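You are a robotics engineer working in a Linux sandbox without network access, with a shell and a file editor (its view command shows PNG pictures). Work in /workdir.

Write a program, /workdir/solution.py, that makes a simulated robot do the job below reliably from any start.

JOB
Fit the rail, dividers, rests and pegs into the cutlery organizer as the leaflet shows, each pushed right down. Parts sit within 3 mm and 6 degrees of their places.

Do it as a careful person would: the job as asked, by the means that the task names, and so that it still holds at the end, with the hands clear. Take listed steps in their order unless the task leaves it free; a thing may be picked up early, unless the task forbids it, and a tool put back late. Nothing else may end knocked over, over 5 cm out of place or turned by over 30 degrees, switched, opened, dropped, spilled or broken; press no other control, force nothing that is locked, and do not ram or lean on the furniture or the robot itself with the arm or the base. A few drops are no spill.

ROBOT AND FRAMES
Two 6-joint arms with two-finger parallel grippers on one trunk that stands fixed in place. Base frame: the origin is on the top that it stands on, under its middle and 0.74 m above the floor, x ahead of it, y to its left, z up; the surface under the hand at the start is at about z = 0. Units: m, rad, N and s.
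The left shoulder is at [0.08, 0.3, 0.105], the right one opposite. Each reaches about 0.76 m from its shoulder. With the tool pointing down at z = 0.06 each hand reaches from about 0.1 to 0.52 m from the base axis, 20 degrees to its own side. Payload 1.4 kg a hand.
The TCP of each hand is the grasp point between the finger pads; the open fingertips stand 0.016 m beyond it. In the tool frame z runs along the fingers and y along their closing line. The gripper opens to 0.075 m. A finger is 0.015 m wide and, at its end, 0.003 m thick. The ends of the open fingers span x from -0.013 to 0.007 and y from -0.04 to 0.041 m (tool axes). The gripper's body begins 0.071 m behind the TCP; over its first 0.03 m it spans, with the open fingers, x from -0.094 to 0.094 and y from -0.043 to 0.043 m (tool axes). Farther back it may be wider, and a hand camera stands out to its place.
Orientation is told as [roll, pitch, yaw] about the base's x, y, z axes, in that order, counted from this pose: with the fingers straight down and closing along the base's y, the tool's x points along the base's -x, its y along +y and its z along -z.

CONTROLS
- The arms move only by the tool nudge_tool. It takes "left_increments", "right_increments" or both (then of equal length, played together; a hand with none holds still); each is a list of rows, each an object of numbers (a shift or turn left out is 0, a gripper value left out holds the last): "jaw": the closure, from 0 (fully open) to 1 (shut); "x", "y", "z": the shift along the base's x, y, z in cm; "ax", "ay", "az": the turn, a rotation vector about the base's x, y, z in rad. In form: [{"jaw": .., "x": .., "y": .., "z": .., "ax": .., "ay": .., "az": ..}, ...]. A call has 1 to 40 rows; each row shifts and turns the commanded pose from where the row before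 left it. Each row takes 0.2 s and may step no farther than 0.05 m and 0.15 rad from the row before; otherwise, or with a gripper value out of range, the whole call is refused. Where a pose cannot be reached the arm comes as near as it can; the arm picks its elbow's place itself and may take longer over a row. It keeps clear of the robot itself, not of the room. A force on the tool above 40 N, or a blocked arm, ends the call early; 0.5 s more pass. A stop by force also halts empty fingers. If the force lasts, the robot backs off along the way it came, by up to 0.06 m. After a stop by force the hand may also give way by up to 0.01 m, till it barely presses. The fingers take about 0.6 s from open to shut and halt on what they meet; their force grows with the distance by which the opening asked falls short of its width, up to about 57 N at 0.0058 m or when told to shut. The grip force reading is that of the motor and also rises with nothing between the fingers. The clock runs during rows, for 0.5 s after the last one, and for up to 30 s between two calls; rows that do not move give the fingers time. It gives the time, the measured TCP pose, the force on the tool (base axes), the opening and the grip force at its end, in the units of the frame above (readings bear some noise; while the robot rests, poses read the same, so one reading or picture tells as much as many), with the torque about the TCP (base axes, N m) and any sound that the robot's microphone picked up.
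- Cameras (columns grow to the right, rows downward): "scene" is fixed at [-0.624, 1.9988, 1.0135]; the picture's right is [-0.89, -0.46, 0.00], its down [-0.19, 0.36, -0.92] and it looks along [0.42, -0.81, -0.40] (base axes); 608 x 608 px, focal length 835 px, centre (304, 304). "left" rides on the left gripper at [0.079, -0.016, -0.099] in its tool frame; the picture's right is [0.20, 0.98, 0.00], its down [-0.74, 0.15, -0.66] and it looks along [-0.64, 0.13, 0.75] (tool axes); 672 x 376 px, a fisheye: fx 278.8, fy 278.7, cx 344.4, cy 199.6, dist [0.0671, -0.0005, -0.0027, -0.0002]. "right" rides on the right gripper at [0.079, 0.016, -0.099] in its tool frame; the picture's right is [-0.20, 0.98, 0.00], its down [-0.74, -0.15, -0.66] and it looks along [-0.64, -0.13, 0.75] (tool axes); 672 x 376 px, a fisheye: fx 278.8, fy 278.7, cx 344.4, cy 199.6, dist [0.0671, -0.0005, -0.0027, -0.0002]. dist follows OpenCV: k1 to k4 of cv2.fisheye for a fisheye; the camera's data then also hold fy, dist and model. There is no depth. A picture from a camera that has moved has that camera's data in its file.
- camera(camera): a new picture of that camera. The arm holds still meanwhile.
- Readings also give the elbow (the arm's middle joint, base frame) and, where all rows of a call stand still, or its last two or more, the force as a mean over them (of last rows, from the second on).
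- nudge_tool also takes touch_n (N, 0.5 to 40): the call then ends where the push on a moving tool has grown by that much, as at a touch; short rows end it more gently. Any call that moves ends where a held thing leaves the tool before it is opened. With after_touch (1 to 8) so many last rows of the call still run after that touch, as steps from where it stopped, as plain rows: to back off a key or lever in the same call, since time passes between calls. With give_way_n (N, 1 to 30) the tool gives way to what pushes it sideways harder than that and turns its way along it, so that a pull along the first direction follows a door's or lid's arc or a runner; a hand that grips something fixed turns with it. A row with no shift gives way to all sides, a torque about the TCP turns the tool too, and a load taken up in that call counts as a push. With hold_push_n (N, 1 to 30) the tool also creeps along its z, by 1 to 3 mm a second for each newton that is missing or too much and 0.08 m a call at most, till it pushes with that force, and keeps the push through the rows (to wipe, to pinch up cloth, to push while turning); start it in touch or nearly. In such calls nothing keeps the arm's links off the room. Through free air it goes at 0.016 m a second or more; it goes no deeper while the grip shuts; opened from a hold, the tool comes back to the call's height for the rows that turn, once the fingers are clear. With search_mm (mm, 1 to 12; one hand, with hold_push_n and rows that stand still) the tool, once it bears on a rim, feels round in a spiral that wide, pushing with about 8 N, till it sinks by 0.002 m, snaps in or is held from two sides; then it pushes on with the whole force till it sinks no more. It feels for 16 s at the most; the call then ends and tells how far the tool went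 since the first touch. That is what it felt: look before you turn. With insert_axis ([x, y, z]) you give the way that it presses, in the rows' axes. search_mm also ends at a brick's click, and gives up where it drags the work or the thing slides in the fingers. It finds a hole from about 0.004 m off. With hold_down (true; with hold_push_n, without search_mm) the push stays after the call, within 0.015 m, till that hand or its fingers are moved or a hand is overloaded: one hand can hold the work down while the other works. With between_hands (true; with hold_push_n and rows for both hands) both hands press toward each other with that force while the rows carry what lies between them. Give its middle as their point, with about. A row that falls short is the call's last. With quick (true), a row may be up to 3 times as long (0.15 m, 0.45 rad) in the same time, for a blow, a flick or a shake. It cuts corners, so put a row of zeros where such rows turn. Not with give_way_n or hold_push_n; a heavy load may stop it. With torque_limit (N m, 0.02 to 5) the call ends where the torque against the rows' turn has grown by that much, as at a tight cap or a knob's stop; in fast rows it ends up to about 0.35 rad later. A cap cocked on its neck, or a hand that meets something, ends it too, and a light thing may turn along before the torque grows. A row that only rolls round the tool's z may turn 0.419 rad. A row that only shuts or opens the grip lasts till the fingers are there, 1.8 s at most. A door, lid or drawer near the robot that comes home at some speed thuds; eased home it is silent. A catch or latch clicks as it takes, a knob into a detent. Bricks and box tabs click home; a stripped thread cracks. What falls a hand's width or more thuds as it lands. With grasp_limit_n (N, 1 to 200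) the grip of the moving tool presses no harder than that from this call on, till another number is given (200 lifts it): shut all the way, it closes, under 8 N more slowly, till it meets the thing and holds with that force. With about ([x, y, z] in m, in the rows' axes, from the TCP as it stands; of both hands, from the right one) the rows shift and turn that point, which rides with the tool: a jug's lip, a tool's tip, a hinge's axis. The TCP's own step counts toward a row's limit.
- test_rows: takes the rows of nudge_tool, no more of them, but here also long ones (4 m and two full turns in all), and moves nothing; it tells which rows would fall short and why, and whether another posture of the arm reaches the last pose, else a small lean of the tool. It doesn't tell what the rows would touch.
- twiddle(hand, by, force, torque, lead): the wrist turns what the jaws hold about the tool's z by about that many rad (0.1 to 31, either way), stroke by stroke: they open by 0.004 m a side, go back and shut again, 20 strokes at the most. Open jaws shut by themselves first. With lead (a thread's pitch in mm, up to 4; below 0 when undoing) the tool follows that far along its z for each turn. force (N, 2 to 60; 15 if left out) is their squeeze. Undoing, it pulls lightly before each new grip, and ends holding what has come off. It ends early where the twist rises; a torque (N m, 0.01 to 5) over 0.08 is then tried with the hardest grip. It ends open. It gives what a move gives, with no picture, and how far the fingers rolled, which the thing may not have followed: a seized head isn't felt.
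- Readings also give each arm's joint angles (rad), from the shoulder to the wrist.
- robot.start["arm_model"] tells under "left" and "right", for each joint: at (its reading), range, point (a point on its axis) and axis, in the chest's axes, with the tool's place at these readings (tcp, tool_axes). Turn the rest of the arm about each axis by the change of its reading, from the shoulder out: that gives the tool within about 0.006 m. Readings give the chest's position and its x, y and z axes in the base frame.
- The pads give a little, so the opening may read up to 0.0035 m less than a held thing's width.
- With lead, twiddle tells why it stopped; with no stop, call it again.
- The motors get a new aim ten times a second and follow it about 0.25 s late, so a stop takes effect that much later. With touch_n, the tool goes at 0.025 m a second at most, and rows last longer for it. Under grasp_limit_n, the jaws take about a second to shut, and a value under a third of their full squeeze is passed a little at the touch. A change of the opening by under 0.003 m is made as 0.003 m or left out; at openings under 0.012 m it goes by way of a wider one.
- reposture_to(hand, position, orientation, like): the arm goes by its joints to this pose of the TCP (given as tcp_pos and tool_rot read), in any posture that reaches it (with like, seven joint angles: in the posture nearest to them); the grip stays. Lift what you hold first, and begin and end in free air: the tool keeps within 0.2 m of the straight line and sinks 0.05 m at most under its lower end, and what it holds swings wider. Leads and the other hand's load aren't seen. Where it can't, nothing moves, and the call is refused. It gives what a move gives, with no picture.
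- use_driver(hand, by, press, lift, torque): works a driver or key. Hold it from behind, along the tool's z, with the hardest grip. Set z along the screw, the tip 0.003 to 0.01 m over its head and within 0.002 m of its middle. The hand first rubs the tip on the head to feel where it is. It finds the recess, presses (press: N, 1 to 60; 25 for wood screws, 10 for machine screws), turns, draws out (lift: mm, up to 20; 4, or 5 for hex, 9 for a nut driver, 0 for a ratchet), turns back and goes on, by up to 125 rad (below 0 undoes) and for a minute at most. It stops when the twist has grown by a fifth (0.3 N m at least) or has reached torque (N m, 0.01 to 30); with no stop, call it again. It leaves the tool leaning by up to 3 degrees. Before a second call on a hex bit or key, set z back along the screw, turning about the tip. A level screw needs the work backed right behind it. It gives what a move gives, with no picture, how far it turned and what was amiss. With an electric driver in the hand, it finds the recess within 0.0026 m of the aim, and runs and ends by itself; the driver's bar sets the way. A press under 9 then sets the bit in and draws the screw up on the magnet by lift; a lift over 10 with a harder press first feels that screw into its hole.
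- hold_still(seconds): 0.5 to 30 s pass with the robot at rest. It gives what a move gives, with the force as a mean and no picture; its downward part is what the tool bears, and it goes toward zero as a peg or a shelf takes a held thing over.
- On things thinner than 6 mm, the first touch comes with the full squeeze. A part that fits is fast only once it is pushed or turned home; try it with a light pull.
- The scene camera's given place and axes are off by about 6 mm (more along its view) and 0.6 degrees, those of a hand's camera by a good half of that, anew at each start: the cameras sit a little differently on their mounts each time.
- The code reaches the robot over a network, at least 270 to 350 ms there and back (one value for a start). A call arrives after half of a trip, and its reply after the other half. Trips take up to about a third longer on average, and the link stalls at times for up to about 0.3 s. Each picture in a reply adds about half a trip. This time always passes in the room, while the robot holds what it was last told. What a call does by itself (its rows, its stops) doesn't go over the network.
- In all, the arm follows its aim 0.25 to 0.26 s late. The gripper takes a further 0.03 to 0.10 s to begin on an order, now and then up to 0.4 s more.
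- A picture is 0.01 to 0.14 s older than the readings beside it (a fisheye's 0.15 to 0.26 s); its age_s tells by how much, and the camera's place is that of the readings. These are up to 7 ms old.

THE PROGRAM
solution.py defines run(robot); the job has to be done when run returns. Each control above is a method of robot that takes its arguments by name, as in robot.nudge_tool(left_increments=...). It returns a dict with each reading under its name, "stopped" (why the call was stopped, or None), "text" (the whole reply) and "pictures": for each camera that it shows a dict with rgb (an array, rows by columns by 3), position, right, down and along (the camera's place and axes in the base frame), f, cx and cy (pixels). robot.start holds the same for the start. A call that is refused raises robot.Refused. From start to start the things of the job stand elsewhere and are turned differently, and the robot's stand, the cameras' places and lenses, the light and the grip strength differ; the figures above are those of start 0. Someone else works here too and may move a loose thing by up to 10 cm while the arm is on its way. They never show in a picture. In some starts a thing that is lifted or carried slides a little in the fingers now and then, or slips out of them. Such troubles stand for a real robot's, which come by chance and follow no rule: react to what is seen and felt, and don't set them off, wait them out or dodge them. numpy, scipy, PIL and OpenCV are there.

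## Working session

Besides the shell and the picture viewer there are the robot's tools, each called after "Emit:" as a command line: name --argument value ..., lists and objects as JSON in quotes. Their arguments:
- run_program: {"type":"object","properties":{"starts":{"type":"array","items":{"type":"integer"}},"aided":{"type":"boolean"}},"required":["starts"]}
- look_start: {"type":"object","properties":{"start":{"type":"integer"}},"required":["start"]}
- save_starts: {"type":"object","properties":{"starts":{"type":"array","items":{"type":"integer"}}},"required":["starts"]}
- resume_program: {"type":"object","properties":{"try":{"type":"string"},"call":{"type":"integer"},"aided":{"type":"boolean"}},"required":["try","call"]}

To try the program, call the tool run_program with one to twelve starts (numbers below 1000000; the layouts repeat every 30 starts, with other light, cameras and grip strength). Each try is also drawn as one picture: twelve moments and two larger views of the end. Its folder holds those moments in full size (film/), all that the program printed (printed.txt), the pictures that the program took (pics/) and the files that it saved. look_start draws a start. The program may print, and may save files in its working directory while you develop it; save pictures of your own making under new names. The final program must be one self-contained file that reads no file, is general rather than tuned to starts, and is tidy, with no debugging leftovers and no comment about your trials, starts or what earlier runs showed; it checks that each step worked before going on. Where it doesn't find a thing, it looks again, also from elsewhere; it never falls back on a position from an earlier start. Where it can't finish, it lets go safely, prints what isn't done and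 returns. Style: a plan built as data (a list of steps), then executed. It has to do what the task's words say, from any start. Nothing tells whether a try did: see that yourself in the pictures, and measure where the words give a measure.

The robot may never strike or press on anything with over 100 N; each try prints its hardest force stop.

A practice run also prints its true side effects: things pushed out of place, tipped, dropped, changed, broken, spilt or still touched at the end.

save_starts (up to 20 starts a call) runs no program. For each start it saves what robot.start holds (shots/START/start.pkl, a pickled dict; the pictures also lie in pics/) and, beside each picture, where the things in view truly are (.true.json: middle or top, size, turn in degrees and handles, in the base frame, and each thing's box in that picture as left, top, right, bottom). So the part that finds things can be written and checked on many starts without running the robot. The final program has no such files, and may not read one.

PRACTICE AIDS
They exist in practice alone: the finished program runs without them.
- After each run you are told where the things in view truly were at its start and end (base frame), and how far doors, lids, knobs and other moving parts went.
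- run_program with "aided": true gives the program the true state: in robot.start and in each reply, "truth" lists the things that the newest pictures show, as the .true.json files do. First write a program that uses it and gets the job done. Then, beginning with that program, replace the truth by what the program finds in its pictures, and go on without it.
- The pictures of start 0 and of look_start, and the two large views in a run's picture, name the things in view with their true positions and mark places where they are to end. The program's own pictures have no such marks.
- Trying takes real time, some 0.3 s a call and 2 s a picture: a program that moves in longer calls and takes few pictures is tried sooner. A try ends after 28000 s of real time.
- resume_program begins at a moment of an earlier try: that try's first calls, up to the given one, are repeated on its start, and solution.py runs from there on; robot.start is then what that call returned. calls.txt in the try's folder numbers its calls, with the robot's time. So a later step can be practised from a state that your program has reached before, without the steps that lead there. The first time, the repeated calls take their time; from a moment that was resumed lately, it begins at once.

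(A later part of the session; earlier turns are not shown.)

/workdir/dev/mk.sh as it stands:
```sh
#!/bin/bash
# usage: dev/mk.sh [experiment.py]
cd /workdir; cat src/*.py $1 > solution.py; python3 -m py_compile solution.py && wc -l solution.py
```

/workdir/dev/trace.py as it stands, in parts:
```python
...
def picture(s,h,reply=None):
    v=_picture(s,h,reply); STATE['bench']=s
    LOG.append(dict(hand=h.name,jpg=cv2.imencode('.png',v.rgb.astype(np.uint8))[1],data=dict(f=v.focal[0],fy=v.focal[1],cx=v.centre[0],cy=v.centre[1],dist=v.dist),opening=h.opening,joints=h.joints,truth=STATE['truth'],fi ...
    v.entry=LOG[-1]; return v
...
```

```bash
cd /workdir; sed -n 1,330p src/g_bench.py
```

```text
# ---------------------------------------------------------------- looking

CELL = 0.005
TABLE = np.stack(np.meshgrid(np.arange(-0.1, 0.7, CELL), np.arange(-0.95, 0.95, CELL), [0.0]), -1)[:, :, 0]
TABLE_REACH = 0.6
NARROW = 14 * MM
LOOK_LOW, LOOK_HIGH = np.array([-0.9, -0.9, -1.0, -1.2, -1.0, -1.9]), np.array([0.9, 1.1, 1.0, -0.1, 1.0, 1.9])
GRAIN = spread(0.03, 0.1)
SNUG = spread(0.2, 0.2)
NUDGED = spread((0, 0, 1.5), (5, 5, 0))
PLAY_IN_SEAT = {
    RAIL: spread((0.3, 0.02, 0.1), (0.8, 0.4, 0.05)),
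    LONG_DIVIDER: spread((0.3, 0.02, 0.15), (0.5, 0.4, 0.05)),
    SHORT_DIVIDER: spread((0.3, 0.05, 0.5), (0.5, 0.4, 0.05)),
    REST: spread((0.1, 0.1, 2), (0.6, 0.6, 0.05)),
    PEG: spread(0.1, (0.6, 0.6, 0.05)),
}

# How a held part may slip: how far (mm), give or take a swivel (degrees) and shifts across and along (mm).
# The first, a mere swivel, shows only on a plate.
SLIPS = ((0, 4, 0.5, 0.5), (6, 3, 0.7, 2.5), (13, 4, 1, 4))

# What the kit's two stands hold at first: (name, shape, x, y, z in mm).
STOCK = {
    RACK: [("rail", RAIL, 55, RACK_SLOTS[3], 6)] + [("long divider", LONG_DIVIDER, 0, y, 6) for y in RACK_SLOTS[:3]],
    BOARD: [("short divider", SHORT_DIVIDER, 88, y, 6) for y in (-35, 35)]
    + [("peg", PEG, x, y, BOARD_TOP) for x, y in PEG_HOLES],
}

TOPS = {TRAY: RIM * MM, RACK: 50 * MM, BOARD: BOARD_TOP * MM}
EDGE_WEIGHT = 4

# The ways in which a loose part can come to rest on a level floor.
ATTITUDES = {
    REST: [shift(z=PIN * MM), shift(z=8.9 * MM) @ turn(x=90 * DEG), shift(z=10.3 * MM) @ turn(y=26.8 * DEG)],
    PEG: [shift(z=PIN * MM), shift(z=8.9 * MM) @ turn(x=90 * DEG)],
    **dict.fromkeys((RAIL, LONG_DIVIDER, SHORT_DIVIDER), [shift()]),
}


def stirred(shape, frame, tumbled, degrees, millimetres):
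    """The covariance of a turn and a shift on the floor; a thing that has tumbled may also lean on something."""
    lean, lift = (12, 4) if tumbled else (0.1, 0.2)
    return spread((lean, lean, degrees), (millimetres, millimetres, lift), pose(shape.middle) @ level(frame))


class View(Picture):
    """A picture by a hand's camera, its colours balanced by the grey of the fingers; good till that hand moves."""

    def __init__(self, hand, data):
        super().__init__(data)
        self.hand = hand
        self.cover_gripper(hand.camera.own, hand.opening)
        fingers = self.rgb[(cv2.erode(self.blind, np.ones((21, 21), np.uint8)) > 0) & (self.rgb.max(2) > 12)] + 8
        if len(fingers):
            hand.casts.append(np.median(fingers / fingers[:, 1:2], axis=0))
        self.rgb *= FINGER_GREY / np.median(hand.casts, axis=0)
        self.wood = self.rgb[..., 0] > 1.25 * self.rgb[..., 2] + 3

    def pixels(self, points):
        return self.project(carry(inverse(self.hand.camera.frame), points))

    def point_at(self, pixel, height):
        camera = self.hand.camera.frame
        ray = camera[:3, :3] @ self.rays(pixel)
        return camera[:3, 3] + ray * (height - camera[2, 3]) / min(ray[2], -0.05)

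    def silhouette(self, shape, frame):
        mask = np.zeros_like(self.blind)
        for box in shape.solids:
            corners = carry(inverse(self.hand.camera.frame) @ frame, grid(*box))
            if corners[:, 2].min() > 0.005:
                cv2.fillConvexPoly(mask, cv2.convexHull(np.rint(self.project(corners)).astype(np.int32)), 1)
        return mask

    def tint(self, model, frame):
        """How strongly the model's coloured parts show their own tone, at this pose in the camera's frame."""
        levels = [self.layer(shape.tone)[self.silhouette(shape, self.hand.camera.frame @ frame @ local) > self.blind]
                  for shape, local in model if shape.tone != "wood"]
        return sum(map(np.sum, levels)) / (1 + sum(map(len, levels)))

    def glint(self, frame):
        """How much brighter and greyer than its surroundings the spot is where a peg at this pose has its pin."""
        pin = self.silhouette(STEEL_PIN, frame)
        inner = pin > self.blind
        outer = self.silhouette(ROUND_THE_PIN, frame) > (cv2.dilate(pin, np.ones((3, 3), np.uint8)) | self.blind)
        if min(inner.sum(), outer.sum()) < 10:
            return 0
        levels = np.log(self.rgb + 10)
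        cues = (levels.min(2), 95, 80), (-abs(levels[..., 2] - levels[..., 0]), 70, 70)
        return sum(max(0, np.percentile(cue[inner], a) - np.percentile(cue[outer], b)) for cue, a, b in cues)

    def table_map(self, height):
        """The table from above: whether wood stands this high, and in two channels the doubled angle of its edges."""
        wood = np.where(self.wood, 1, -1).astype(np.float32) * (self.blind == 0)
        low, high = (self.pixels(TABLE + (0, 0, z)).astype(np.float32) for z in (2 * MM, height))
        stands = np.minimum(*(cv2.remap(wood, pixels, None, cv2.INTER_LINEAR) for pixels in (low, high)))
        fine = cv2.resize(high, None, fx=4, fy=4)
        shade = cv2.GaussianBlur(cv2.remap(self.layer("wood"), fine, None, cv2.INTER_LINEAR), (0, 0), 1)
        slope = cv2.Sobel(shade, -1, 1, 0) + 1j * cv2.Sobel(shade, -1, 0, 1)
        slope *= cv2.remap(abs(wood), fine, None, cv2.INTER_NEAREST)
        edges = slope ** 2 / (abs(slope) ** 2 + 0.25 ** 2)
        channels = [cv2.GaussianBlur(cv2.resize(part, stands.shape[::-1], interpolation=cv2.INTER_AREA), (0, 0), 0.8)
                    for part in (edges.real, edges.imag)]
        return cv2.merge([stands, *channels]) * (norms(TABLE - self.hand.camera.frame[:3, 3]) < 0.75)[..., None]

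    def walnut_mask(self):
        mask = ((cv2.GaussianBlur(self.layer("walnut"), (0, 0), 1) > -0.05) & (self.blind == 0)).astype(np.uint8)
        return cv2.morphologyEx(mask, cv2.MORPH_OPEN, np.ones((3, 3), np.uint8))


class Fall:
    """Works out where a dropped plate lies, by trying it in many poses on a relief of all else against the pictures.

    A throw is the x and y of the plate's middle, its yaw and its roll; its height and slope follow from the relief.
    """

    NORMALS = turns(2, np.arange(8) * math.pi / 8)[:, :2, 1].astype(np.float32)

    def __init__(self, part, others, leaflet, random):
        self.shape, self.others, self.leaflet, self.random, self.witnesses = part.shape, others, leaflet, random, []
        self.origin = np.array([*carry(part.frame, part.shape.middle)[:2], yaw_of(part.frame), 0])
        self.scatter = np.array([0.045, 0.045, 0.02 / part.shape.high[0], 1.2])
        self.gauge = np.array([1, 1, part.shape.high[0], 0.02]) / MM
        face = grid(np.linspace(-0.92, 0.92, 24), [0], (0.14, 0.38, 0.62, 0.86)) * part.shape.high
        self.face = face[part.shape.contains(face)]
        self.relief = np.zeros((400, 400), np.float32)
        boxes = [carry(thing.frame, grid(*box)) for thing in others for box in thing.shape.solids]
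        for corners in sorted(boxes, key=lambda corners: corners[:, 2].max()):
            cells = np.stack(self.cells(*corners.T[:2]), 1, dtype=np.int32)
            cv2.fillConvexPoly(self.relief, cv2.convexHull(cells), max(0, corners[:, 2].max()))

    def cells(self, x, y):
        return [((place - middle) / (2 * MM) + 200.5).astype(np.int32) for place, middle in zip((x, y), self.origin)]

    def height_at(self, x, y):
        column, row = np.clip(self.cells(x, y), 0, 399)
        return self.relief[row, column]

    @staticmethod
    def sector(steps):
        return np.rint(np.arctan2(steps[..., 1], steps[..., 0]) * 8 / math.pi).astype(int) % 8

    def poses(self, throws):
        x, y, yaw, roll = throws.astype(np.float32).T[..., None]
        half = self.shape.high[0]
        stations = np.linspace(3 * MM - half, half - 3 * MM, round(half / (3 * MM)), dtype=np.float32)
        needed = np.zeros((len(throws), len(stations)), np.float32)
        for thick, high in itertools.product((-2 * MM, 2 * MM), np.linspace(-21 * MM, 21 * MM, 5).tolist()):
            aside, up = thick * np.cos(roll) - high * np.sin(roll), thick * np.sin(roll) + high * np.cos(roll)
            ground = self.height_at(x + stations * np.cos(yaw) - aside * np.sin(yaw),
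                                    y + stations * np.sin(yaw) + aside * np.cos(yaw))
            needed = np.maximum(needed, ground - up + MM)
        slopes = np.linspace(-1, 1, 29, dtype=np.float32) * min(0.07 / half, 0.8)
        heights = np.stack([(needed - slope * stations).max(1) for slope in slopes], 1)
        frames = turns(2, yaw[:, 0]) @ turns(1, -np.arctan(slopes[heights.argmin(1)])) @ turns(0, roll[:, 0])
        frames[:, :3, 3] = np.column_stack([x, y, heights.min(1)])
        return frames @ pose(-self.shape.middle)

    def add(self, view):
        """Note for each pixel how high the known things reach, and how much speaks for the plate's edge or face."""
        camera, patch = view.hand.camera.frame, np.ones((5, 5), np.uint8)
        rays = view.rays(np.indices(view.size).T) @ camera[:3, :3].T
        rays /= np.minimum(rays[..., 2:], -0.2)
        known = np.zeros(view.blind.shape, np.float32)
        for height in np.arange(2, 84, 2) * MM:
            known[self.height_at(*(camera[:2, 3] + rays[..., :2] * (height - camera[2, 3])).T).T >= height] = height
        back, floor = inverse(self.leaflet), camera[:3, 3] - rays.reshape(-1, 3) * camera[2, 3]
        printed = LEAFLET.hides(carry(back, floor), carry(back, camera[:3, 3]))
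        printed = printed.reshape(known.shape) & (known == 0)

        marks = (np.split(view.slopes(1.2), len(TONES))[TONES.index(self.shape.tone)] @ self.NORMALS.T) ** 2
        model = [(thing.shape, thing.frame) for thing in self.others]
        pixels, normals, _ = Contour(view, model, inverse(camera), camera[2, :3], (), 9000).at(inverse(camera))
        outlines = np.zeros_like(marks)
        outlines[(*np.rint(pixels).astype(int).T[::-1], self.sector(normals[:, ::-1] * (1, -1)))] = 1
        fresh = (marks - 0.25) * (cv2.dilate(sum(np.roll(outlines, k, 2) for k in (-1, 0, 1)), patch) == 0)
        fresh[printed] *= 0.3
        edges = {reach: (cv2.dilate(fresh, np.ones((2 * reach + 1,) * 2)) - 0.03 * reach) * (view.blind == 0)[..., None]
                 for reach in (1, 3, 6)}

        if self.shape.tone == "cherry":
            face = np.clip(8 * (cv2.blur(view.layer("cherry"), (3, 3)) - 0.48), -1, 1)
        else:
            face = np.where(view.wood, cv2.dilate(known, patch) == 0, -1)
        face = cv2.blur(face - marks.max(2) ** 2 + (outlines * (1 - 2 * cv2.dilate(marks, patch))).sum(2), (3, 3))
        face = np.where(printed, np.minimum(face, 0), face) * (view.blind == 0)
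        self.witnesses.append((view, camera, cv2.erode(known, patch[1:4, 1:4]), edges, face))

    def scores(self, throws, reach):
        """How well each throw explains the pictures, if its edges may be off by this many pixels."""
        frames = self.poses(throws)
        away = np.column_stack([(throws - self.origin)[:, :2], 2 * np.sin((throws - self.origin)[:, 2] / 2)])
        result = -6 * ((away / self.scatter[:3]) ** 2).sum(1) + 100 * np.minimum(frames[:, 2, 2] + 0.4, 0)
        stride, size = len(self.shape.edges) // 120, self.shape.high - self.shape.low
        places, ways, first, second, spacing = np.split(self.shape.edges[::stride], [3, 6, 9, 12], axis=1)
        for view, camera, known, edges, face in self.witnesses:
            def seen(points):
                pixels = view.project(carry(inverse(camera) @ frames, points))
                index = tuple(np.clip(pixels + 0.5, 0, view.size - 1).astype(int).transpose(2, 0, 1)[::-1])
                inside = (abs(pixels - view.size / 2) < view.size / 2).all(2)
                return pixels, index, inside & (carry(frames, points)[..., 2] > known[index] - 2 * MM)

            eye = carry(inverse(frames), camera[None, :3, 3])
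            pixels, index, free = seen(places)
            free &= np.maximum(((eye - places) * first).sum(2), ((eye - places) * second).sum(2)) > 0
            steps = seen(places + stride * spacing * ways)[0] - pixels
            result += (free * norms(steps) * edges[reach][(*index, self.sector(steps))]).sum(1)
            _, index, free = seen(self.face)
            sight = eye[:, 0] - self.shape.middle
            area = abs(unit(sight)) @ (size.prod() / size) * view.focal.prod() / (sight ** 2).sum(1)
            result += 0.15 * area * (free * face[index]).mean(1)
        return result

    def guess(self):
        """The pose that best explains the pictures, and its score for each picture."""
        throws = self.origin + self.scatter * self.random.standard_normal((16000, 4))
        throws[::2, 3] = self.random.choice((-90, 0, 90), len(throws) // 2) * DEG
        values = np.concatenate([self.scores(some, 6) for some in np.split(throws, 16)])
        for count, width, reach in ((80, 5, 6), (50, 3, 3), (25, 3, 3), (12, 1.5, 1), (8, 1, 1)):
            leaders = distinct(throws, values, np.diag(self.gauge ** 2), count, 8)
            trials = leaders[:, None] + width / self.gauge * self.random.standard_t(3, (len(leaders), 60, 4))
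            for k, (spun, flipped) in enumerate(itertools.product((0, 1), repeat=2)):
                trials[:, k] = leaders * (1, 1, 1, 1 - 2 * spun) + (0, 0, spun * math.pi, flipped * math.pi)
            throws = trials.reshape(-1, 4)
            values = self.scores(throws, reach)
        return self.poses(throws[[values.argmax()]])[0], values.max() / len(self.witnesses)


class Bench:
    """The things on the table: finds them, and keeps track of them from picture to picture.

    `leads` are patches that may be loose parts, `middle` is the table's middle along y,
    and `leaflet` is the pose of the room that is left for the leaflet.
    """

    def __init__(self, robot):
        self.robot, self.belief, self.things = robot, Belief(), []
        self.hands = [Hand(robot, self.belief, name) for name in HANDS]
        self.room = Room(self.hands, self.things)
        self.random = np.random.default_rng(0)
        self.uncalibrated, self.leads, self.middle, self.leaflet = list(self.hands), [], 0.0, None
        self.tray, self.rack, self.board = self.add("organizer", TRAY), self.add("rack", RACK), self.add("board", BOARD)
        for stand in (self.rack, self.board):
            for name, shape, *place in STOCK[stand.shape]:
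                self.add(name, shape, stand, pose(np.array(place) * MM))
        for hand in self.hands:
            self.picture(hand, robot.start)

    def add(self, name, shape, parent=None, local=shift(z=-1)):
        """A new thing; till it's found, it is kept out of the way under the table."""
        self.things.append(Thing(self.belief, name, shape, parent, local, SNUG))
        return self.things[-1]

    def picture(self, hand, reply=None):
        data = (reply or self.robot.camera(camera=hand.name))["pictures"][hand.name]
        if hand in self.uncalibrated and hand.opening > FULL_OPENING - 1 * MM:
            guess, jacobian = self.belief.relation(hand.camera, hand.tool)
            doubt = self.belief.doubt(jacobian) + GRAIN
            fit = fit_model(Picture(data), [(FINGERTIPS, np.eye(4))], guess, doubt, UP)
            if fit.support > 0.7:
                self.belief.absorb(jacobian, doubt, twist(fit.frame @ inverse(guess)), fit.information)
                self.uncalibrated.remove(hand)
        hand.view = View(hand, data)
        return hand.view

    def model(self, thing):
        return [(thing.shape, np.eye(4))] + [(part.shape, part.own) for part in self.things if part.parent is thing]

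    def fit(self, view, thing, upset=0, lead=np.eye(4)):
        """Fit the thing and what it holds, allowing for an upset of this covariance round a move by `lead`."""
        back = inverse(view.hand.camera.frame)
        guess, jacobian = self.belief.relation(view.hand.camera, thing)
        doubt = self.belief.doubt(jacobian) + adjoint(guess) @ (GRAIN + upset) @ adjoint(guess).T
        guess = guess @ lead
        others = [(other.shape, other.frame) for other in self.things if thing not in (other, other.parent)]
        screens = [(shape, back @ frame) for shape, frame in others + self.room.robot]
        fit = fit_model(view, self.model(thing), guess, doubt, back[:3, 2], screens)
        fit.upset, fit.lead = upset, lead
        fit.news = jacobian, doubt, twist(fit.frame @ inverse(guess)), fit.information
        return fit

    def accept(self, thing, fit, least):
        if fit.support < least or fit.count < 25 or fit.cost > 40:
            return False
        thing.blur(fit.upset)
        self.belief.absorb(*fit.news)
        thing.error = thing.error @ fit.lead
        return True

    def see(self, view, thing, *upsets, least=0.45):
        """Correct the thing's pose by the picture; an upset is believed only if it fits clearly better."""
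        best = self.fit(view, thing)
        for upset in upsets:
            if not best.sure and (wider := self.fit(view, thing, upset)).beats(best):
                best = wider
        return self.accept(thing, best, least)

    def see_ground(self, view, fixture, strict=True):
        """Take the camera's bearings from this fixture, or from any in view if there is none."""
        if fixture is None:
            for other in (self.tray, self.rack, self.board):
                fit = self.fit(view, other)
                if fit.count > 200:
                    self.accept(other, fit, 0.6)
        elif not self.see(view, fixture, NUDGED):
            view.hand.tool.blur(30 * WANDER)
            if not self.see(view, fixture, 4 * NUDGED) and strict:
                raise Lost(fixture)

    def choose(self, view, thing, suppose, guesses, least):
        """Let `suppose` put the thing at each of the guesses in turn, and keep the best if it fits."""
        def trial(guess):
            suppose(guess)
            return self.fit(view, thing)

        def worth(guess):
            fit = trial(guess)
            freedom = np.linalg.slogdet(np.eye(6) + fit.information @ fit.news[1])[1]
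            return fit.merit + 0.3 * view.tint(self.model(thing), fit.frame) - 0.004 * freedom

        saved = self.belief.save()
        fit = trial(max(guesses, key=worth))
        if fit.count > PLAIN and self.accept(thing, fit, least):
            return True
        self.belief.restore(saved)
        return False
```

```bash
cd /workdir; sed -n 331,620p src/g_bench.py
```

```text
    def recognise(self, view, thing, guesses, least):
        """Try the thing at rough poses taken from this picture, each as (fixture under it, pose, whether tumbled)."""
        def suppose(guess):
            fixture, frame, tumbled = guess
            local = inverse(fixture.frame) @ frame if fixture else frame
            thing.put(fixture, local, stirred(thing.shape, frame, tumbled, 30, 100))
            seen, jacobian = self.belief.relation(view.hand.camera, thing)
            middle = carry(seen, thing.shape.middle)
            across = unit(np.cross(middle, (0, 1, 0)))
            sight = pose(middle, np.stack([across, np.cross(unit(middle), across), unit(middle)], 1))
            size = norm(thing.shape.high - thing.shape.low) / MM
            blob = spread(2 + 300 / size + 10 * tumbled, (2 + size / 70, 2 + size / 70, 100), sight)
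            self.belief.absorb(jacobian, self.belief.doubt(jacobian) + GRAIN, np.zeros(6), inverse(blob))

        return self.choose(view, thing, suppose, guesses, least)

    def see_load(self, view, grip):
        """Measure how a held part lies: as thought, slid a little, or after all as gripped. False if none of these."""
        part, axes = view.hand.load, view.hand.slide_axes()
        still, rivals = self.fit(view, part), []
        if still.count <= PLAIN:
            return True
        if not still.sure:
            before = self.belief.relation(view.hand.camera, part)[0] @ axes
            for far, degrees, across, down in SLIPS[part.shape in PINNED:]:
                slip = axes @ shift(z=far * MM) @ inverse(axes)
                fit = self.fit(view, part, spread((0, degrees, 0), (across, 0, down), axes), slip)
                if far == 0 or (inverse(before) @ fit.frame @ axes)[2, 3] > 3 * MM:
                    rivals.append(fit)
            if (part.own @ grip.tool)[2, 3] > 3 * MM:
                unslip = inverse(grip.tool @ part.own)
                rivals.append(self.fit(view, part, spread((0, 1, 0), (0.7, 0, 0.7), axes), unslip))
        best = max((fit for fit in rivals if fit.beats(still)), key=lambda fit: fit.merit, default=still)
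        return self.accept(part, best, 0.45)

    def find_load(self, view, grip):
        """Try a held part at all the angles to which it may have swivelled from this grip."""
        part = view.hand.load

        def suppose(local):
            part.put(view.hand.tool, local, SNUG)
            part.blur(spread((0, 7, 0), (4, 0, 6), inverse(local)))

        swivels = turns(1, np.arange(-72, 73, 12) * DEG)
        self.choose(view, part, suppose, swivels @ shift(z=5 * MM) @ inverse(grip.tool), 0.65)

    @staticmethod
    def feel_load(hand, excess):
        """Take in that the held part hangs this much lower than thought."""
        axes = hand.slide_axes()
        hand.load.error = hand.load.error @ axes @ shift(z=excess / -(hand.load.frame @ axes)[2, 2]) @ inverse(axes)
        hand.load.blur(spread((0, 1, 0), (0.7, 0, 0.3), axes))

    def sights(self, view, cameras, points, distance, solids=()):
        """How well each camera pose shows each point, from 0 to 1."""
        local = carry(inverse(cameras), points)
        lengths = norms(local)
        steep = np.clip(((cameras[:, None, 2, 3] - points[:, 2]) / lengths - 0.35) / 0.4, 0, 1)
        result = view.open_at(view.project(local)) * steep * np.exp(-3 * np.log(lengths / distance) ** 2)
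        result *= np.clip(2.5 * local[..., 2] / lengths - 1, 0, 1)
        for (row, camera), (shape, frame) in itertools.product(zip(result, cameras), solids):
            row *= ~shape.hides(carry(inverse(frame), points), carry(inverse(frame), camera[:3, 3]))
        return result

    def screens(self, skip=()):
        return self.room.robot + [(thing.shape, thing.frame) for thing in self.things
                                  if thing.parent not in [hand.tool for hand in self.hands] and thing not in skip]

    def look(self, points, distance, weights=None, skip=(), unlike=()):
        """Take the picture that best shows the points from about this distance, along a line unlike these."""
        weights = np.full(len(points), 1 / len(points)) if weights is None else weights / weights.sum()
        options = []
        for hand in self.hands:
            joints = self.random.uniform(LOOK_LOW, LOOK_HIGH, (12000, 6))
            joints[:, 0] += math.atan2(*(weights @ points - hand.foot)[1::-1])
            cameras = hand.true_pose(joints) @ hand.camera.own
            toward = weights @ points - cameras[:, :3, 3]
            promise = (unit(toward) * cameras[:, :3, 2]).sum(1) - unit(toward)[:, 2]
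            sameness = (5 * unit(toward) @ unit(np.reshape(unlike, (-1, 3))).T - 4).max(1, initial=0)
            promise -= abs(np.log(norms(toward) / distance)) + 9 * (hand.slack(joints) < 0.06) + sameness
            joints, cameras, sameness = (each[np.argsort(-promise)[:400]] for each in (joints, cameras, sameness))
            toll = 0.03 * norms(joints - hand.aim) + 0.15 * bool(hand.load) + hand.cramp(joints) + 0.6 * sameness
            toll += 9 * (self.room.gap(hand, joints, hand.opening, hand.load_balls(), [hand.load]) < 0.02)
            best = np.argsort(toll - self.sights(hand.view, cameras, points, distance) @ weights)[:12]
            worth = self.sights(hand.view, cameras[best], points, distance, self.screens(skip)) @ weights - toll[best]
            options += [(value, hand, joints[k]) for value, k in zip(worth, best) if value > -1]
        for _, hand, joints in sorted(options, key=lambda option: -option[0])[:4]:
            with contextlib.suppress(Trouble):
                self.room.travel(hand, joints, None if hand.load or hand in self.uncalibrated else NARROW)
                return self.picture(hand)
        raise Trouble("no camera can be brought to look")

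    def look_at(self, thing, frame, distance):
        return self.look(carry(frame, thing.shape.corners), distance, skip=self.things)

    def footprint(self, view, fixture):
        """Where on the table the fixture's outline and top edges best match the picture, as (score, pose)."""
        model = self.model(fixture)
        corners = [carry(local, shape.corners)[:, :2] / CELL for shape, local in model]
        half = round(norms(np.vstack(corners)).max()) + 4
        inside = np.zeros((2 * half + 1,) * 2, np.uint8)
        for outline in corners:
            cv2.fillConvexPoly(inside, cv2.convexHull(np.rint(outline + half).astype(np.int32)), 1)
        ring = cv2.dilate(inside, np.ones((7, 7), np.uint8)) - inside
        places = np.vstack([carry(local, shape.edges[:, :3]) for shape, local in model])
        ways = np.vstack([shape.edges[:, 3:6] @ local[:3, :3].T for shape, local in model])
        top = abs(places[:, 2] - TOPS[fixture.shape]) < 0.7 * MM
        edges = np.zeros(inside.shape, complex)
        cells = np.rint(places[top, 1::-1] / CELL + half).astype(int)
        np.add.at(edges, tuple(cells.T), -(ways[top, 0] + 1j * ways[top, 1]) ** 2)
        area, edges = inside / inside.sum() - ring / ring.sum(), EDGE_WEIGHT * edges / top.sum()
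        table = np.pad(view.table_map(TOPS[fixture.shape]), ((half, half), (half, half), (0, 0)))
        found = []
        for angle in range(0, 360, 3):
            turned = edges * np.exp(2j * angle * DEG)
            template = cv2.warpAffine(np.dstack([area, turned.real, turned.imag]).astype(np.float32),
                                      cv2.getRotationMatrix2D((half, half), -angle, 1), inside.shape)
            _, score, _, (column, row) = cv2.minMaxLoc(cv2.matchTemplate(table, template, cv2.TM_CCORR))
            found.append((score, flat(*TABLE[row, column, :2], angle * DEG)))
        return max(found, key=lambda match: match[0])

    def scan(self, fixtures):
        """Look along the table and give the likeliest rough pose of each fixture."""
        matches = [[] for _ in fixtures]
        for y in (0.5, 0.17, -0.17, -0.5):
            view = self.look(grid((-0.15, 0, 0.15), (-0.2, 0, 0.2), [0]) + (0.3, y, 0), 0.42, skip=self.things)
            for fixture, found in zip(fixtures, matches):
                found.append(self.footprint(view, fixture))
        return [max(found, key=lambda match: match[0])[1] for found in matches]

    def find_fixture(self, fixture, hint):
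        for attempt in range(6):
            if attempt in (2, 4):
                hint, = self.scan([fixture])
            view = self.look_at(fixture, hint, 0.36)
            _, hint = self.footprint(view, fixture)
            if self.recognise(view, fixture, [(None, frame, False) for frame in (hint, hint @ turn(z=math.pi))], 0.55):
                return
        raise Trouble(f"the {fixture.name} can't be found")

    def blobs(self, view, part):
        """Patches of walnut that no known thing explains, as (mask, middle on the table)."""
        mask = view.walnut_mask()
        for thing in self.things:
            if thing is not part and thing.shape.tone != "wood":
                mask &= 1 - cv2.dilate(view.silhouette(thing.shape, thing.frame), np.ones((7, 7), np.uint8))
        count, labels, stats, middles = cv2.connectedComponentsWithStats(mask)
        found = []
        for k in range(1, count):
            point = view.point_at(middles[k], 0.02)
            area = stats[k, cv2.CC_STAT_AREA] * (norm(point - view.hand.camera.frame[:3, 3]) / view.focal[0] / MM) ** 2
            on_table = -0.09 < point[0] < 0.52 and abs(point[1] - self.middle) < TABLE_REACH + 0.05
            if 250 < area < 4000 and stats[k, cv2.CC_STAT_AREA] > 60 and on_table:
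                found.append(((labels == k).astype(np.uint8), point))
        return found

    def set_down(self, view, pixel, shape, attitude):
        """The fixture, if any, that a part rests on whose middle is seen at this pixel, and the part's pose."""
        def on_floor(height):
            middle = carry(attitude, shape.middle)
            return pose(view.point_at(pixel, height + middle[2]) - middle) @ attitude

        for fixture in (self.tray, self.rack, self.board):
            slab, back = fixture.shape.boxes[0], inverse(fixture.frame)
            standing, sunk = on_floor(slab[2, 1]), on_floor(slab[2, 1] - PIN * MM)
            if attitude[2, 2] > 0.99 and (norms(fixture.shape.holes[:, :2] - (back @ sunk)[:2, 3]) < 12 * MM).any():
                return fixture, sunk
            if (abs(carry(back @ standing, shape.middle) - slab.mean(1)) < np.diff(slab)[:, 0] / 2)[:2].all():
                return fixture, standing
        return None, on_floor(0)

    def likely_poses(self, view, shape, mask):
        """The few resting poses of the shape whose silhouettes best cover the mask, as guesses to recognise it by."""
        pixel, scored = np.argwhere(mask).mean(0)[::-1], []
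        for attitude, angle in itertools.product(ATTITUDES[shape], range(0, 360, 12)):
            if attitude[2, 2] < 0.99 or angle < 360 / len(shape.turns):
                fixture, frame = self.set_down(view, pixel, shape, turn(z=angle * DEG) @ attitude)
                silhouette = view.silhouette(shape, frame) & (view.blind == 0)
                scored.append(((silhouette & mask).sum() / (silhouette | mask).sum(), fixture, frame))
        best = sorted(scored, key=lambda entry: -entry[0])[:8]
        return [(fixture, frame, tumbled) for _, fixture, frame in best for tumbled in (False, True)]

    def find_part(self, part):
        """Search the table for a loose part, outward from where it was last."""
        near = part.frame[:3, 3] * (1, 1, 0)
        part.put(None, shift(*near[:2], -1), SNUG)
        unseen = TABLE[::8, ::8].reshape(-1, 3) + (0, 0, 0.025)
        unseen = unseen[(unseen[:, 0] < 0.5) & (abs(unseen[:, 1] - self.middle) < TABLE_REACH)]
        unseen = unseen[self.room.ball_gaps(np.pad(unseen, ((0, 0), (0, 1))), self.room.solids()) > 0.005]
        weights = np.exp(-norms(unseen - near) / 0.08)
        for _ in range(14):
            while self.leads:
                point = self.leads.pop(int(np.argmin([norm(lead - near) for lead in self.leads])))
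                if self.examine(part, point):
                    return
            some = np.argsort(-weights)[:100]
            view = self.look(unseen[some], 0.28, weights[some])
            self.see(view, self.board, NUDGED)
            shown, = self.sights(view, view.hand.camera.frame[None], unseen, 0.28, self.screens())
            weights *= 1 - 0.995 * np.minimum(2.5 * shown, 1)
            self.leads = [point for _, point in self.blobs(view, part)]
        raise Trouble(f"a {part.name} can't be found")

    def examine(self, part, point):
        """Take close looks at a patch of walnut from two sides, and tell whether it is this part."""
        around = point + 0.02 * np.array([(1, 1, 0), (1, -1, 0), (-1, 1, 0), (-1, -1, 0), (0, 0, 0.8)])
        sight, known, upright = (), False, np.zeros(3)
        for _ in range(4):
            view = self.look(around, 0.19, skip=[part], unlike=sight)
            sight = point - view.hand.camera.frame[:3, 3]
            self.see_ground(view, None)
            borne_out = known and self.see(view, part, stirred(part.shape, part.frame, True, 5, 5), least=0.6)
            if not borne_out:
                close = [mask for mask, middle in self.blobs(view, part) if norm(middle - point) < 0.04]
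                if not close:
                    break
                guesses = [guess for mask in close for guess in self.likely_poses(view, part.shape, mask)]
                known = self.recognise(view, part, guesses, 0.55)
            lying = known and part.shape is PEG and part.frame[2, 2] < 0.9
            if lying:
                upright += (view.glint(part.frame) - view.glint(part.frame @ END_FOR_END)) * part.frame[:3, 2]
                if upright @ part.frame[:3, 2] < 0:
                    part.put(part.parent, part.own @ END_FOR_END, stirred(PEG, part.frame @ END_FOR_END, True, 2, 2))
            if borne_out and (norm(upright) > 0.3 or not lying):
                break
        return known

    def find_plate(self, part):
        """Look at where a plate fell from several sides, till a close look bears out how it lies."""
        fall = Fall(part, [thing for thing in self.things if thing is not part], self.leaflet, self.random)
        part.put(None, flat(*fall.origin[:3], -1), SNUG)
        wide = carry(flat(*fall.origin[:3], 0.02), part.shape.corners * (1.2, 20, 0.5))
        sights, frame = [], None

        def suppose(frame):
            local = inverse(self.tray.frame) @ frame
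            in_tray = (abs(carry(local, part.shape.middle)) < TRAY.high)[:2].all()
            doubt = spread((5, 2, 2), (4, 2.5, 2.5), pose(part.shape.middle))
            part.put(self.tray if in_tray else None, local if in_tray else frame, doubt)

        for attempt in range(9):
            close = attempt >= 3 and attempt % 3 < 2
            points = carry(frame, part.shape.corners) if close else wide
            view = self.look(points, 0.21 if close else 0.28, skip=self.things, unlike=sights[-3:])
            sights.append(points.mean(0) - view.hand.camera.frame[:3, 3])
            self.see_ground(view, None)
            fall.add(view)
            if attempt >= 2:
                frame, score = fall.guess()
                steady = close and norms(carry(frame, part.shape.corners) - points).max() < 10 * MM
                if steady and score > 22 and self.choose(view, part, suppose, [frame], 0.4):
                    return
        raise Trouble(f"the {part.name} can't be found")

    def find(self, thing, places):
        """Look for a thing that isn't where it was thought to be; a part may have stayed at one of these places."""
        if thing.shape in TOPS:
            return self.find_fixture(thing, thing.frame)
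        last = thing.frame
        for place in places:
            if place.fixture and norm((place.frame - last)[:2, 3]) < 0.06:
                thing.put(place.fixture, place.local @ place.nearest_turn(last), PLAY_IN_SEAT[thing.shape])
                view = self.look_at(thing, thing.frame, 0.2)
                self.see_ground(view, place.fixture)
                if self.see(view, thing, spread((0, 0, 2), (4, 0.5, 0)), spread((0, 4, 0), (1, 0.5, 10)), least=0.55):
                    return
        thing.put(None, last, SNUG)
        (self.find_part if thing.shape in PINNED else self.find_plate)(thing)

    def survey(self):
        """Find the organizer and the two stands, and give the loose rests, which are yet to be found."""
        for hand in self.hands:
            with contextlib.suppress(Trouble):
                hand.play([np.append(hand.aim[0], hand.home[1:]), hand.home], pace=0.8)
        fixtures = [self.tray, self.rack, self.board]
        for fixture, hint in zip(fixtures, self.scan(fixtures)):
            self.find_fixture(fixture, hint)
        self.middle = (self.rack.frame[1, 3] + self.board.frame[1, 3]) / 2
        front = max(carry(fixture.frame, fixture.shape.corners)[:, 0].max() for fixture in fixtures) + 0.015
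        self.leaflet = shift(front, self.tray.frame[1, 3]) @ turn(y=LEAFLET_LEAN)
        self.room.fences = [(SURROUNDINGS, shift(y=self.middle)), (LEAFLET, self.leaflet)]
        return [self.add("rest", REST, None, self.board.frame @ shift(-0.12, 0, -1)) for _ in REST_HOLES]
```

```bash
cd /workdir; cat src/i_job.py
```

```text
# ---------------------------------------------------------------- the job

Step = collections.namedtuple("Step", "name shape x y yaw")

# The leaflet's steps: what goes where in the organizer (mm, degrees).
PLAN = ([Step("cross rail", RAIL, 0, RAIL_Y, 0)]
        + [Step(f"long divider {k}", LONG_DIVIDER, x, 0, 90) for k, x in enumerate(SLOTS[:3], 1)]
        + [Step(f"short divider {k}", SHORT_DIVIDER, x, RAIL_Y + 25.5, 90) for k, x in enumerate(SLOTS[3:], 1)]
        + [Step(f"rest {k}", REST, x, y, 0) for k, (x, y) in enumerate(REST_HOLES, 1)]
        + [Step(f"peg {k}", PEG, *GRID[hole], 0)
           for k, hole in enumerate(((0, 1), (0, 2), (1, 0), (1, 3), (2, 0), (2, 3)), 1)])

MOVES_PER_STEP = 30
RESISTANCE = 7.0
TIPPING = 0.011  # the wrist gives this far when one end of a plate meets something
MOST_JAMS = 16
HOVER = 5 * MM
SAG = 2 * MM


def ends_of(shape):
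    """The two ends of a part's lower edge; for a round part, the middle of its foot twice."""
    reach = shape.high[0] * (len(shape.turns) < 3)
    return np.array([(-reach, 0, 0), (reach, 0, 0)])


def misfit(part, frame):
    """The offsets of the part's ends from where they'd be at this pose, along the base's axes."""
    return carry(part.frame, ends_of(part.shape)) - carry(frame, ends_of(part.shape))


class Search:
    """Guesses at how far sight is off at a narrow spot: lengthwise, sideways and in sway. Each jam rules some out."""

    def __init__(self, shape, random):
        self.pinned, self.lever = shape in PINNED, shape.high[0]
        self.errors = random.standard_t(4, (1500, 3)) * (0.9, 0.8, 0 if self.pinned else 0.6) * MM
        self.weights, self.offset = np.ones(len(self.errors)), np.zeros(3)

    def chances(self, offset):
        """The chance of each of the two ends to pass at this offset, by each guess."""
        x, y, sway = ((self.errors + offset) / MM).T
        return 1 / (1 + ((x / 1.1) ** 2 + (np.array([y - sway, y + sway]) / (1.1 if self.pinned else 0.8)) ** 2) ** 2)

    def jammed(self, offsets, ends):
        """Take in that one of these ends didn't pass at these offsets, and choose the next try."""
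        offset = np.array([*offsets[:, :2].mean(0), 0 if self.pinned else (offsets[1, 1] - offsets[0, 1]) / 2])
        self.weights *= 1 - 0.9 * self.chances(offset)[ends].min(0)
        self.offset = max(-self.errors[:300], key=lambda trial: self.chances(trial).min(0) @ self.weights)

    @property
    def frame(self):
        return flat(*self.offset[:2], self.offset[2] / self.lever)


class Job:
    """Carries out the plan, part by part.

    `leg` is the carry under way, `venture` the hand and tool pose last tried, `lost` what has to be looked for.
    """

    def __init__(self, robot):
        self.bench = Bench(robot)
        self.room, self.planner = self.bench.room, Planner(self.bench)
        self.fitted, self.lost, self.leg, self.venture = {}, [], None, None

    # Small moves near the work.

    @staticmethod
    def stages(hand, start, end):
        """Heights from start to end, one to a row; a loaded hand goes slowly, so as to keep to its line."""
        return np.linspace(start, end, 2 + int(abs(end - start) / ((2 if hand.load else 4) * MM)))[1:]

    def glide(self, hand, goal):
        """Move straight up or down to a pose, after the short way sideways."""
        up = hand.way_up(goal)
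        hand.creep([pose(height * up) @ goal for height in self.stages(hand, (hand.tool.frame - goal)[:3, 3] @ up, 0)])

    def settle(self, hand, goal, tolerance):
        """Glide to a pose and correct by the readings, till the load or the tool is this near or meets something."""
        points = carry(hand.load.own, ends_of(hand.load.shape)) if hand.load else np.zeros((1, 3))
        for _ in range(4):
            self.glide(hand, goal)
            if norm(hand.force) > RESISTANCE or (hand.load and self.room.gap_now(hand) < 1 * MM):
                return
            hand.trim_aim()
            offsets = (carry(hand.tool.frame, points) - carry(goal, points)) * (1, 1, 0.5)
            if norms(offsets).max() < tolerance:
                return

    def rise(self, hand, height, backward=False):
        """Move the aim straight to this height over the tool, or behind it, or as far as the arm can."""
        aim = hand.true_pose(hand.aim)
        up = -aim[:3, 2] if backward else hand.way_up(aim)
        heights = self.stages(hand, 0, height + (hand.tool.frame - aim)[:3, 3] @ up)
        path = hand.solve(np.array([pose(height * up) for height in heights]) @ aim)
        hand.play(list(itertools.takewhile(hand.reaches, path)), pace=0.3, pause=1)

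    def arrive(self, hand, goal, heights, jaw=None):
        """Travel to the greatest of these heights above a tool pose that the arm reaches with ease."""
        self.venture = hand, goal
        options = hand.solve(np.array([pose(height * hand.way_up(goal)) for height in heights]) @ goal)
        above = options[np.flatnonzero(hand.slack(options) > 0.04).max(initial=0)]
        self.room.travel(hand, above, jaw, onward=[hand.solve(goal)])

    # Picking up.

    def hover(self, leg):
        """Bring the open fingers over the part, by sight, and give the tool's pose for the grip."""
        part, hand, origin, bench = leg.part, leg.hand, leg.places[ORIGIN], self.bench
        self.arrive(hand, part.frame @ leg.grip.tool, origin.rise + np.arange(4) * 4 * MM, leg.grip.width + 2 * PLAY)
        for _ in range(4):
            view = bench.picture(hand)
            bench.see_ground(view, origin.fixture)
            upsets = [stirred(part.shape, part.frame, tumbled, 4, 4) for tumbled in sorted({False, not origin.fixture})]
            if not bench.see(view, part, *upsets, least=0.3 if origin.fixture else 0.45):
                raise Lost(part)
            goal = part.frame @ leg.grip.tool
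            if norm(np.cross((goal - hand.tool.frame)[:3, 3], hand.way_up(goal))) < 6 * MM:
                return goal
            self.glide(hand, pose(origin.rise * hand.way_up(goal)) @ goal)
        raise Trouble(f"the hand doesn't come to rest over the {part.name}")

    def grasp(self, leg):
        part, hand, grip, fixture = leg.part, leg.hand, leg.grip, leg.places[ORIGIN].fixture
        goal = self.hover(leg)
        self.settle(hand, goal, 1.2 * MM)
        if hand.tool.frame[2, 3] > goal[2, 3] + 5 * MM:
            raise Trouble(f"the fingers don't get round the {part.name}")
        hand.play(jaw=0)
        if not -4 * MM < hand.opening - grip.width < 2 * MM:
            hand.play(jaw=grip.width + 2 * PLAY)
            raise Lost(part)
        view = self.bench.picture(hand)
        if fixture:
            self.bench.see(view, fixture)
        offset = twist(inverse(hand.tool.frame) @ part.frame @ grip.tool) * (0, 1, 0, 1, 0, 1)
        doubt = spread((0.3, 0.5, 0.25), (0.7, 0.25, 0.7), grip.tool) * (1 if fixture else 4)
        part.put(hand.tool, untwist(offset) @ inverse(grip.tool), doubt)
        hand.load = part
        self.bench.see(view, part)
        self.leg = leg._replace(grip=grip._replace(tool=inverse(part.own)))

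    def pick(self, leg):
        """Grasp and lift a part; if it slides far in the fingers, it had better be put back."""
        self.grasp(leg)
        self.rise(leg.hand, leg.places[ORIGIN].rise)
        self.see_load(self.bench.picture(leg.hand))
        slid = twist(leg.part.own @ leg.grip.tool)
        if norm(slid[3:]) > 10 * MM or norm(slid[:3]) > 15 * DEG:
            leg.to_go[:] += 2 * LEG_COST * (np.arange(len(leg.places)) != ORIGIN)

    def hand_over(self, leg):
        """Hold a plate upright, and have the other hand take it by its faces."""
        giver, self.leg = leg.hand, leg._replace(handovers=leg.handovers - 1)
        onward, joints = self.planner.meeting(leg)
        self.room.travel(giver, joints)
        self.see_load(self.bench.picture(giver))
        try:
            with self.room.beside(giver, giver.joints):
                self.grasp(onward)
            giver.load = None
            giver.play(jaw=leg.grip.width + 2 * PLAY)
        finally:
            holder, other = self.leg.hand, self.room.other(self.leg.hand)
            self.rise(other, CLEAR, backward=True)
            with self.room.beside(holder, holder.joints):
                self.room.travel(other, other.home)
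        self.see_load(self.bench.picture(holder))

    def check_load(self, hand):
        """Make sure that the fingers still hold their part."""
        if hand.load and hand.opening < self.leg.grip.width - 4.5 * MM:
            part, hand.load, self.leg = hand.load, None, None
            part.put(None, part.frame, SNUG)
            raise Lost(part)

    def see_load(self, view, in_the_open=True):
        self.check_load(view.hand)
        if not self.bench.see_load(view, self.leg.grip) and in_the_open:
            self.bench.find_load(view, self.leg.grip)

    # Setting down.

    def watch(self, hand, place):
        """Take a picture of the part over its place, and give its offsets from there."""
        view = self.bench.picture(hand)
        self.bench.see_ground(view, place.fixture)
        self.see_load(view, misfit(hand.load, place.frame)[:, 2].min() > max(place.gates, default=0) + 2 * MM)
        return misfit(hand.load, place.frame)

    def aim(self, hand, place, height):
        """Bring the part to this height above its place, and line it up by sight."""
        for _ in range(5):
            offsets = self.watch(hand, place)
            aside, low = norms(offsets[:, :2]).max(), offsets[:, 2].min()
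            if max(aside, 0.4 * abs(offsets[:, 2] - height).max()) < (2.5 if place.fixture else 6) * MM:
                return
            if aside > 8 * MM and low < place.rise - 10 * MM:
                raise Trouble(f"the {hand.load.name} is far off its line")
            over = shift(z=max(height, low) if aside > 8 * MM else height) @ place.frame
            self.settle(hand, over @ inverse(hand.load.own), 1.5 * MM)

    def thread(self, hand, place, search, gate, bottom):
        """Lower the part in steps from over a gate; if it meets something, give its offsets and the ends that did."""
        part, pinned = hand.load, place.shape in PINNED
        self.aim(hand, place, gate + HOVER)
        goal = place.frame @ search.frame @ inverse(part.own)
        self.settle(hand, shift(z=gate + HOVER) @ goal, 0.7 * MM)
        level_lag = hand.lag()[1]
        offsets = misfit(part, place.frame) @ place.frame[:3, :3]
        for height in np.append(np.arange(gate + 2 * MM, bottom + 1 * MM, -3 * MM), bottom):
            if hand.force[2] > RESISTANCE:
                break
            self.glide(hand, shift(z=height) @ goal)
            tipped = 0 if pinned or height < 8 * MM else (hand.lag()[1] - level_lag) * part.own[1, 1]
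            if abs(tipped) > TIPPING or hand.force[2] > RESISTANCE:
                return offsets, [int(tipped < 0)] if abs(tipped) > TIPPING else [0, 1]
            offsets = misfit(part, place.frame) @ place.frame[:3, :3]
        return (offsets, [0, 1]) if hand.force[2] > RESISTANCE else None

    def insert(self, hand, place):
        """Thread the part through the place's gates and push it home."""
        gates = place.gates or [4 * MM]
        searches = {gate: Search(place.shape, self.bench.random) for gate in gates}
        gate, jams = gates[0], 0
        while jams < MOST_JAMS:
            lower = [other for other in gates if other < gate]
            jam = self.thread(hand, place, searches[gate], gate, lower[0] + HOVER if lower else -14 * MM)
            if lower and not jam:
                gate = lower[0]
                continue
            if not place.gates:
                return self.rise(hand, 1 * MM)
            heights = self.watch(hand, place)[:, 2]
            if heights.max() < (2.5 if place.shape in PINNED else 10) * MM:
                return self.rise(hand, 1 * MM)
            gate, jams = min(gates, key=lambda other: abs(other - heights.max() - SAG)), jams + 1
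            excess = heights.max() - gate
            misjudged = jam and place.shape in PINNED and 1.5 * MM < abs(excess) < 12 * MM
            if misjudged:
                self.bench.feel_load(hand, excess)
                heights -= excess
            if jam and not (misjudged and jams < 3):
                searches[gate].jammed(*jam)
            gate = gate if jams % 5 else gates[0]
            self.rise(hand, gate + HOVER - heights.min())
        self.leg.to_go[SEAT] += LEG_COST * (place.fixture is self.bench.tray)
        raise Trouble(f"the {hand.load.name} won't go in")

    def release(self, hand, place):
        """Let go of the part, and check that it stays."""
        part, width = hand.load, self.leg.grip.width
        held = part.frame
        hand.play(jaw=width + 2 * PLAY)
        hand.load = self.leg = None
        if place.fixture:
            sliding = part.shape not in PINNED and place.fixture is not self.bench.tray
            part.put(place.fixture, place.local, PLAY_IN_SEAT[part.shape] + spread(0, (4 * sliding, 0, 0)))
        else:
            rest = flat(*held[:2, 3], yaw_of(held @ inverse(place.local))) @ shift(*-place.local[:2, 3]) @ place.local
            part.put(None, rest, spread((0.2, 0.2, 1.5), (1.5, 1.5, 0.2), level(rest)))
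        self.rise(hand, CLEAR)
        view = self.bench.picture(hand)
        self.bench.see_ground(view, place.fixture, strict=False)
        if not self.bench.see(view, part, least=0.5):
            raise Lost(part)

    def put(self, leg):
        """Take the held part to the best place that is left for it."""
        place = self.planner.destination(leg)
        self.arrive(leg.hand, place.frame @ inverse(leg.part.own), place.rise + np.arange(7) * 4 * MM)
        self.insert(leg.hand, place)
        self.release(leg.hand, place)

    # The steps.

    def back_off(self):
        """Lift the hands out of whatever they are close to."""
        for hand in self.bench.hands:
            for _ in range(3):
                if self.room.gap_now(hand) < 6 * MM:
                    with contextlib.suppress(Trouble):
                        self.rise(hand, CLEAR / 2)

    def seat(self, step):
        return Place(step.shape, self.bench.tray, flat(step.x * MM, step.y * MM, step.yaw * DEG, FLOOR * MM))

    def fit(self, step):
        """Bring a part to the step's seat, dealing with whatever goes wrong on the way."""
        spare = [thing for thing in self.bench.things
                 if thing.shape is step.shape and thing not in self.fitted.values()]
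        seat, origins, trouble = self.seat(step), [], None
        for _ in range(MOVES_PER_STEP):
            try:
                for hand in self.bench.hands:
                    self.check_load(hand)
                self.back_off()
                trouble = None
                if self.lost:
                    self.bench.find(self.lost[-1], [seat] + origins)
                    self.lost.pop()
                elif self.leg:
                    (self.hand_over if self.leg.handovers else self.put)(self.leg)
                elif any(map(seat.holds, spare)):
                    self.fitted[step] = next(filter(seat.holds, spare))
                    return
                else:
                    origins = [Place(part.shape, part.parent, part.own) for part in spare]
                    leg = self.planner.plan(spare, seat)
                    self.pick(leg)
                    spare = [leg.part]
            except Trouble as error:
                trouble = error
                if self.venture:
                    self.planner.failures[self.venture[0]].append(self.venture[1])
                    self.venture = None
                if isinstance(error, Lost) and error.thing not in self.lost + [hand.load for hand in self.bench.hands]:
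                    self.lost.append(error.thing)
        raise Trouble(f"{step.name}: {trouble or 'it takes too many moves'}")

    def inspect(self):
        """Look the organizer over, and take back the steps whose parts no picture shows in their seats."""
        doubtful = dict(self.fitted)
        for _ in range(4):
            if doubtful:
                tops = np.array([carry(part.frame, part.shape.high * UP) for part in doubtful.values()])
                view = self.bench.look(tops, 0.22, skip=doubtful.values())
                self.bench.see_ground(view, self.bench.tray, strict=False)
                doubtful = {step: part for step, part in doubtful.items() if not self.bench.see(view, part, least=0.5)}
        for step in doubtful:
            del self.fitted[step]
        return list(doubtful.items())

    def wind_up(self):
        """Set down what is still held, and take the hands clear."""
        for _ in range(5):
            with contextlib.suppress(Trouble):
                for hand in self.bench.hands:
                    self.check_load(hand)
                self.back_off()
                if self.leg:
                    self.leg.to_go[SEAT] = np.inf
                    self.put(self.leg)
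                for hand in self.bench.hands:
                    self.room.travel(hand, hand.home)
                return
        if self.leg:
            with contextlib.suppress(Trouble):
                self.leg.hand.nudge([{"z": -1.0}] * 30, touch_n=6)
            with contextlib.suppress(Trouble):
                self.leg.hand.play(jaw=self.leg.grip.width + 2 * PLAY)
                self.rise(self.leg.hand, 2 * CLEAR)

    def do(self, plan):
        try:
            self.lost = self.bench.survey()
            for step in plan:
                self.fit(step)
            for step, part in self.inspect():
                self.lost.append(part)
                self.fit(step)
        except (Trouble, np.linalg.LinAlgError) as trouble:
            print(f"Stopped, because {trouble}.")
        self.wind_up()
        undone = [step.name for step in plan if step not in self.fitted]
        print("Not done: " + ", ".join(undone) if undone else "All parts are fitted.")


def run(robot):
    Job(robot).do(PLAN)
```

```bash
cd /workdir; sed -i 's/v\.rgb\.astype(np\.uint8)/np.clip(v.rgb,0,255).astype(np.uint8)/' dev/trace.py; grep -c "np.clip(v.rgb" dev/trace.py; dev/mk.sh dev/trace.py; rm -rf src_043; cp -r src src_043; df -h /workdir | tail -1; du -sh runs
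```

```text
1
2406 solution.py
/dev/vda        252G   17G   65G  21% /
15G	runs
```

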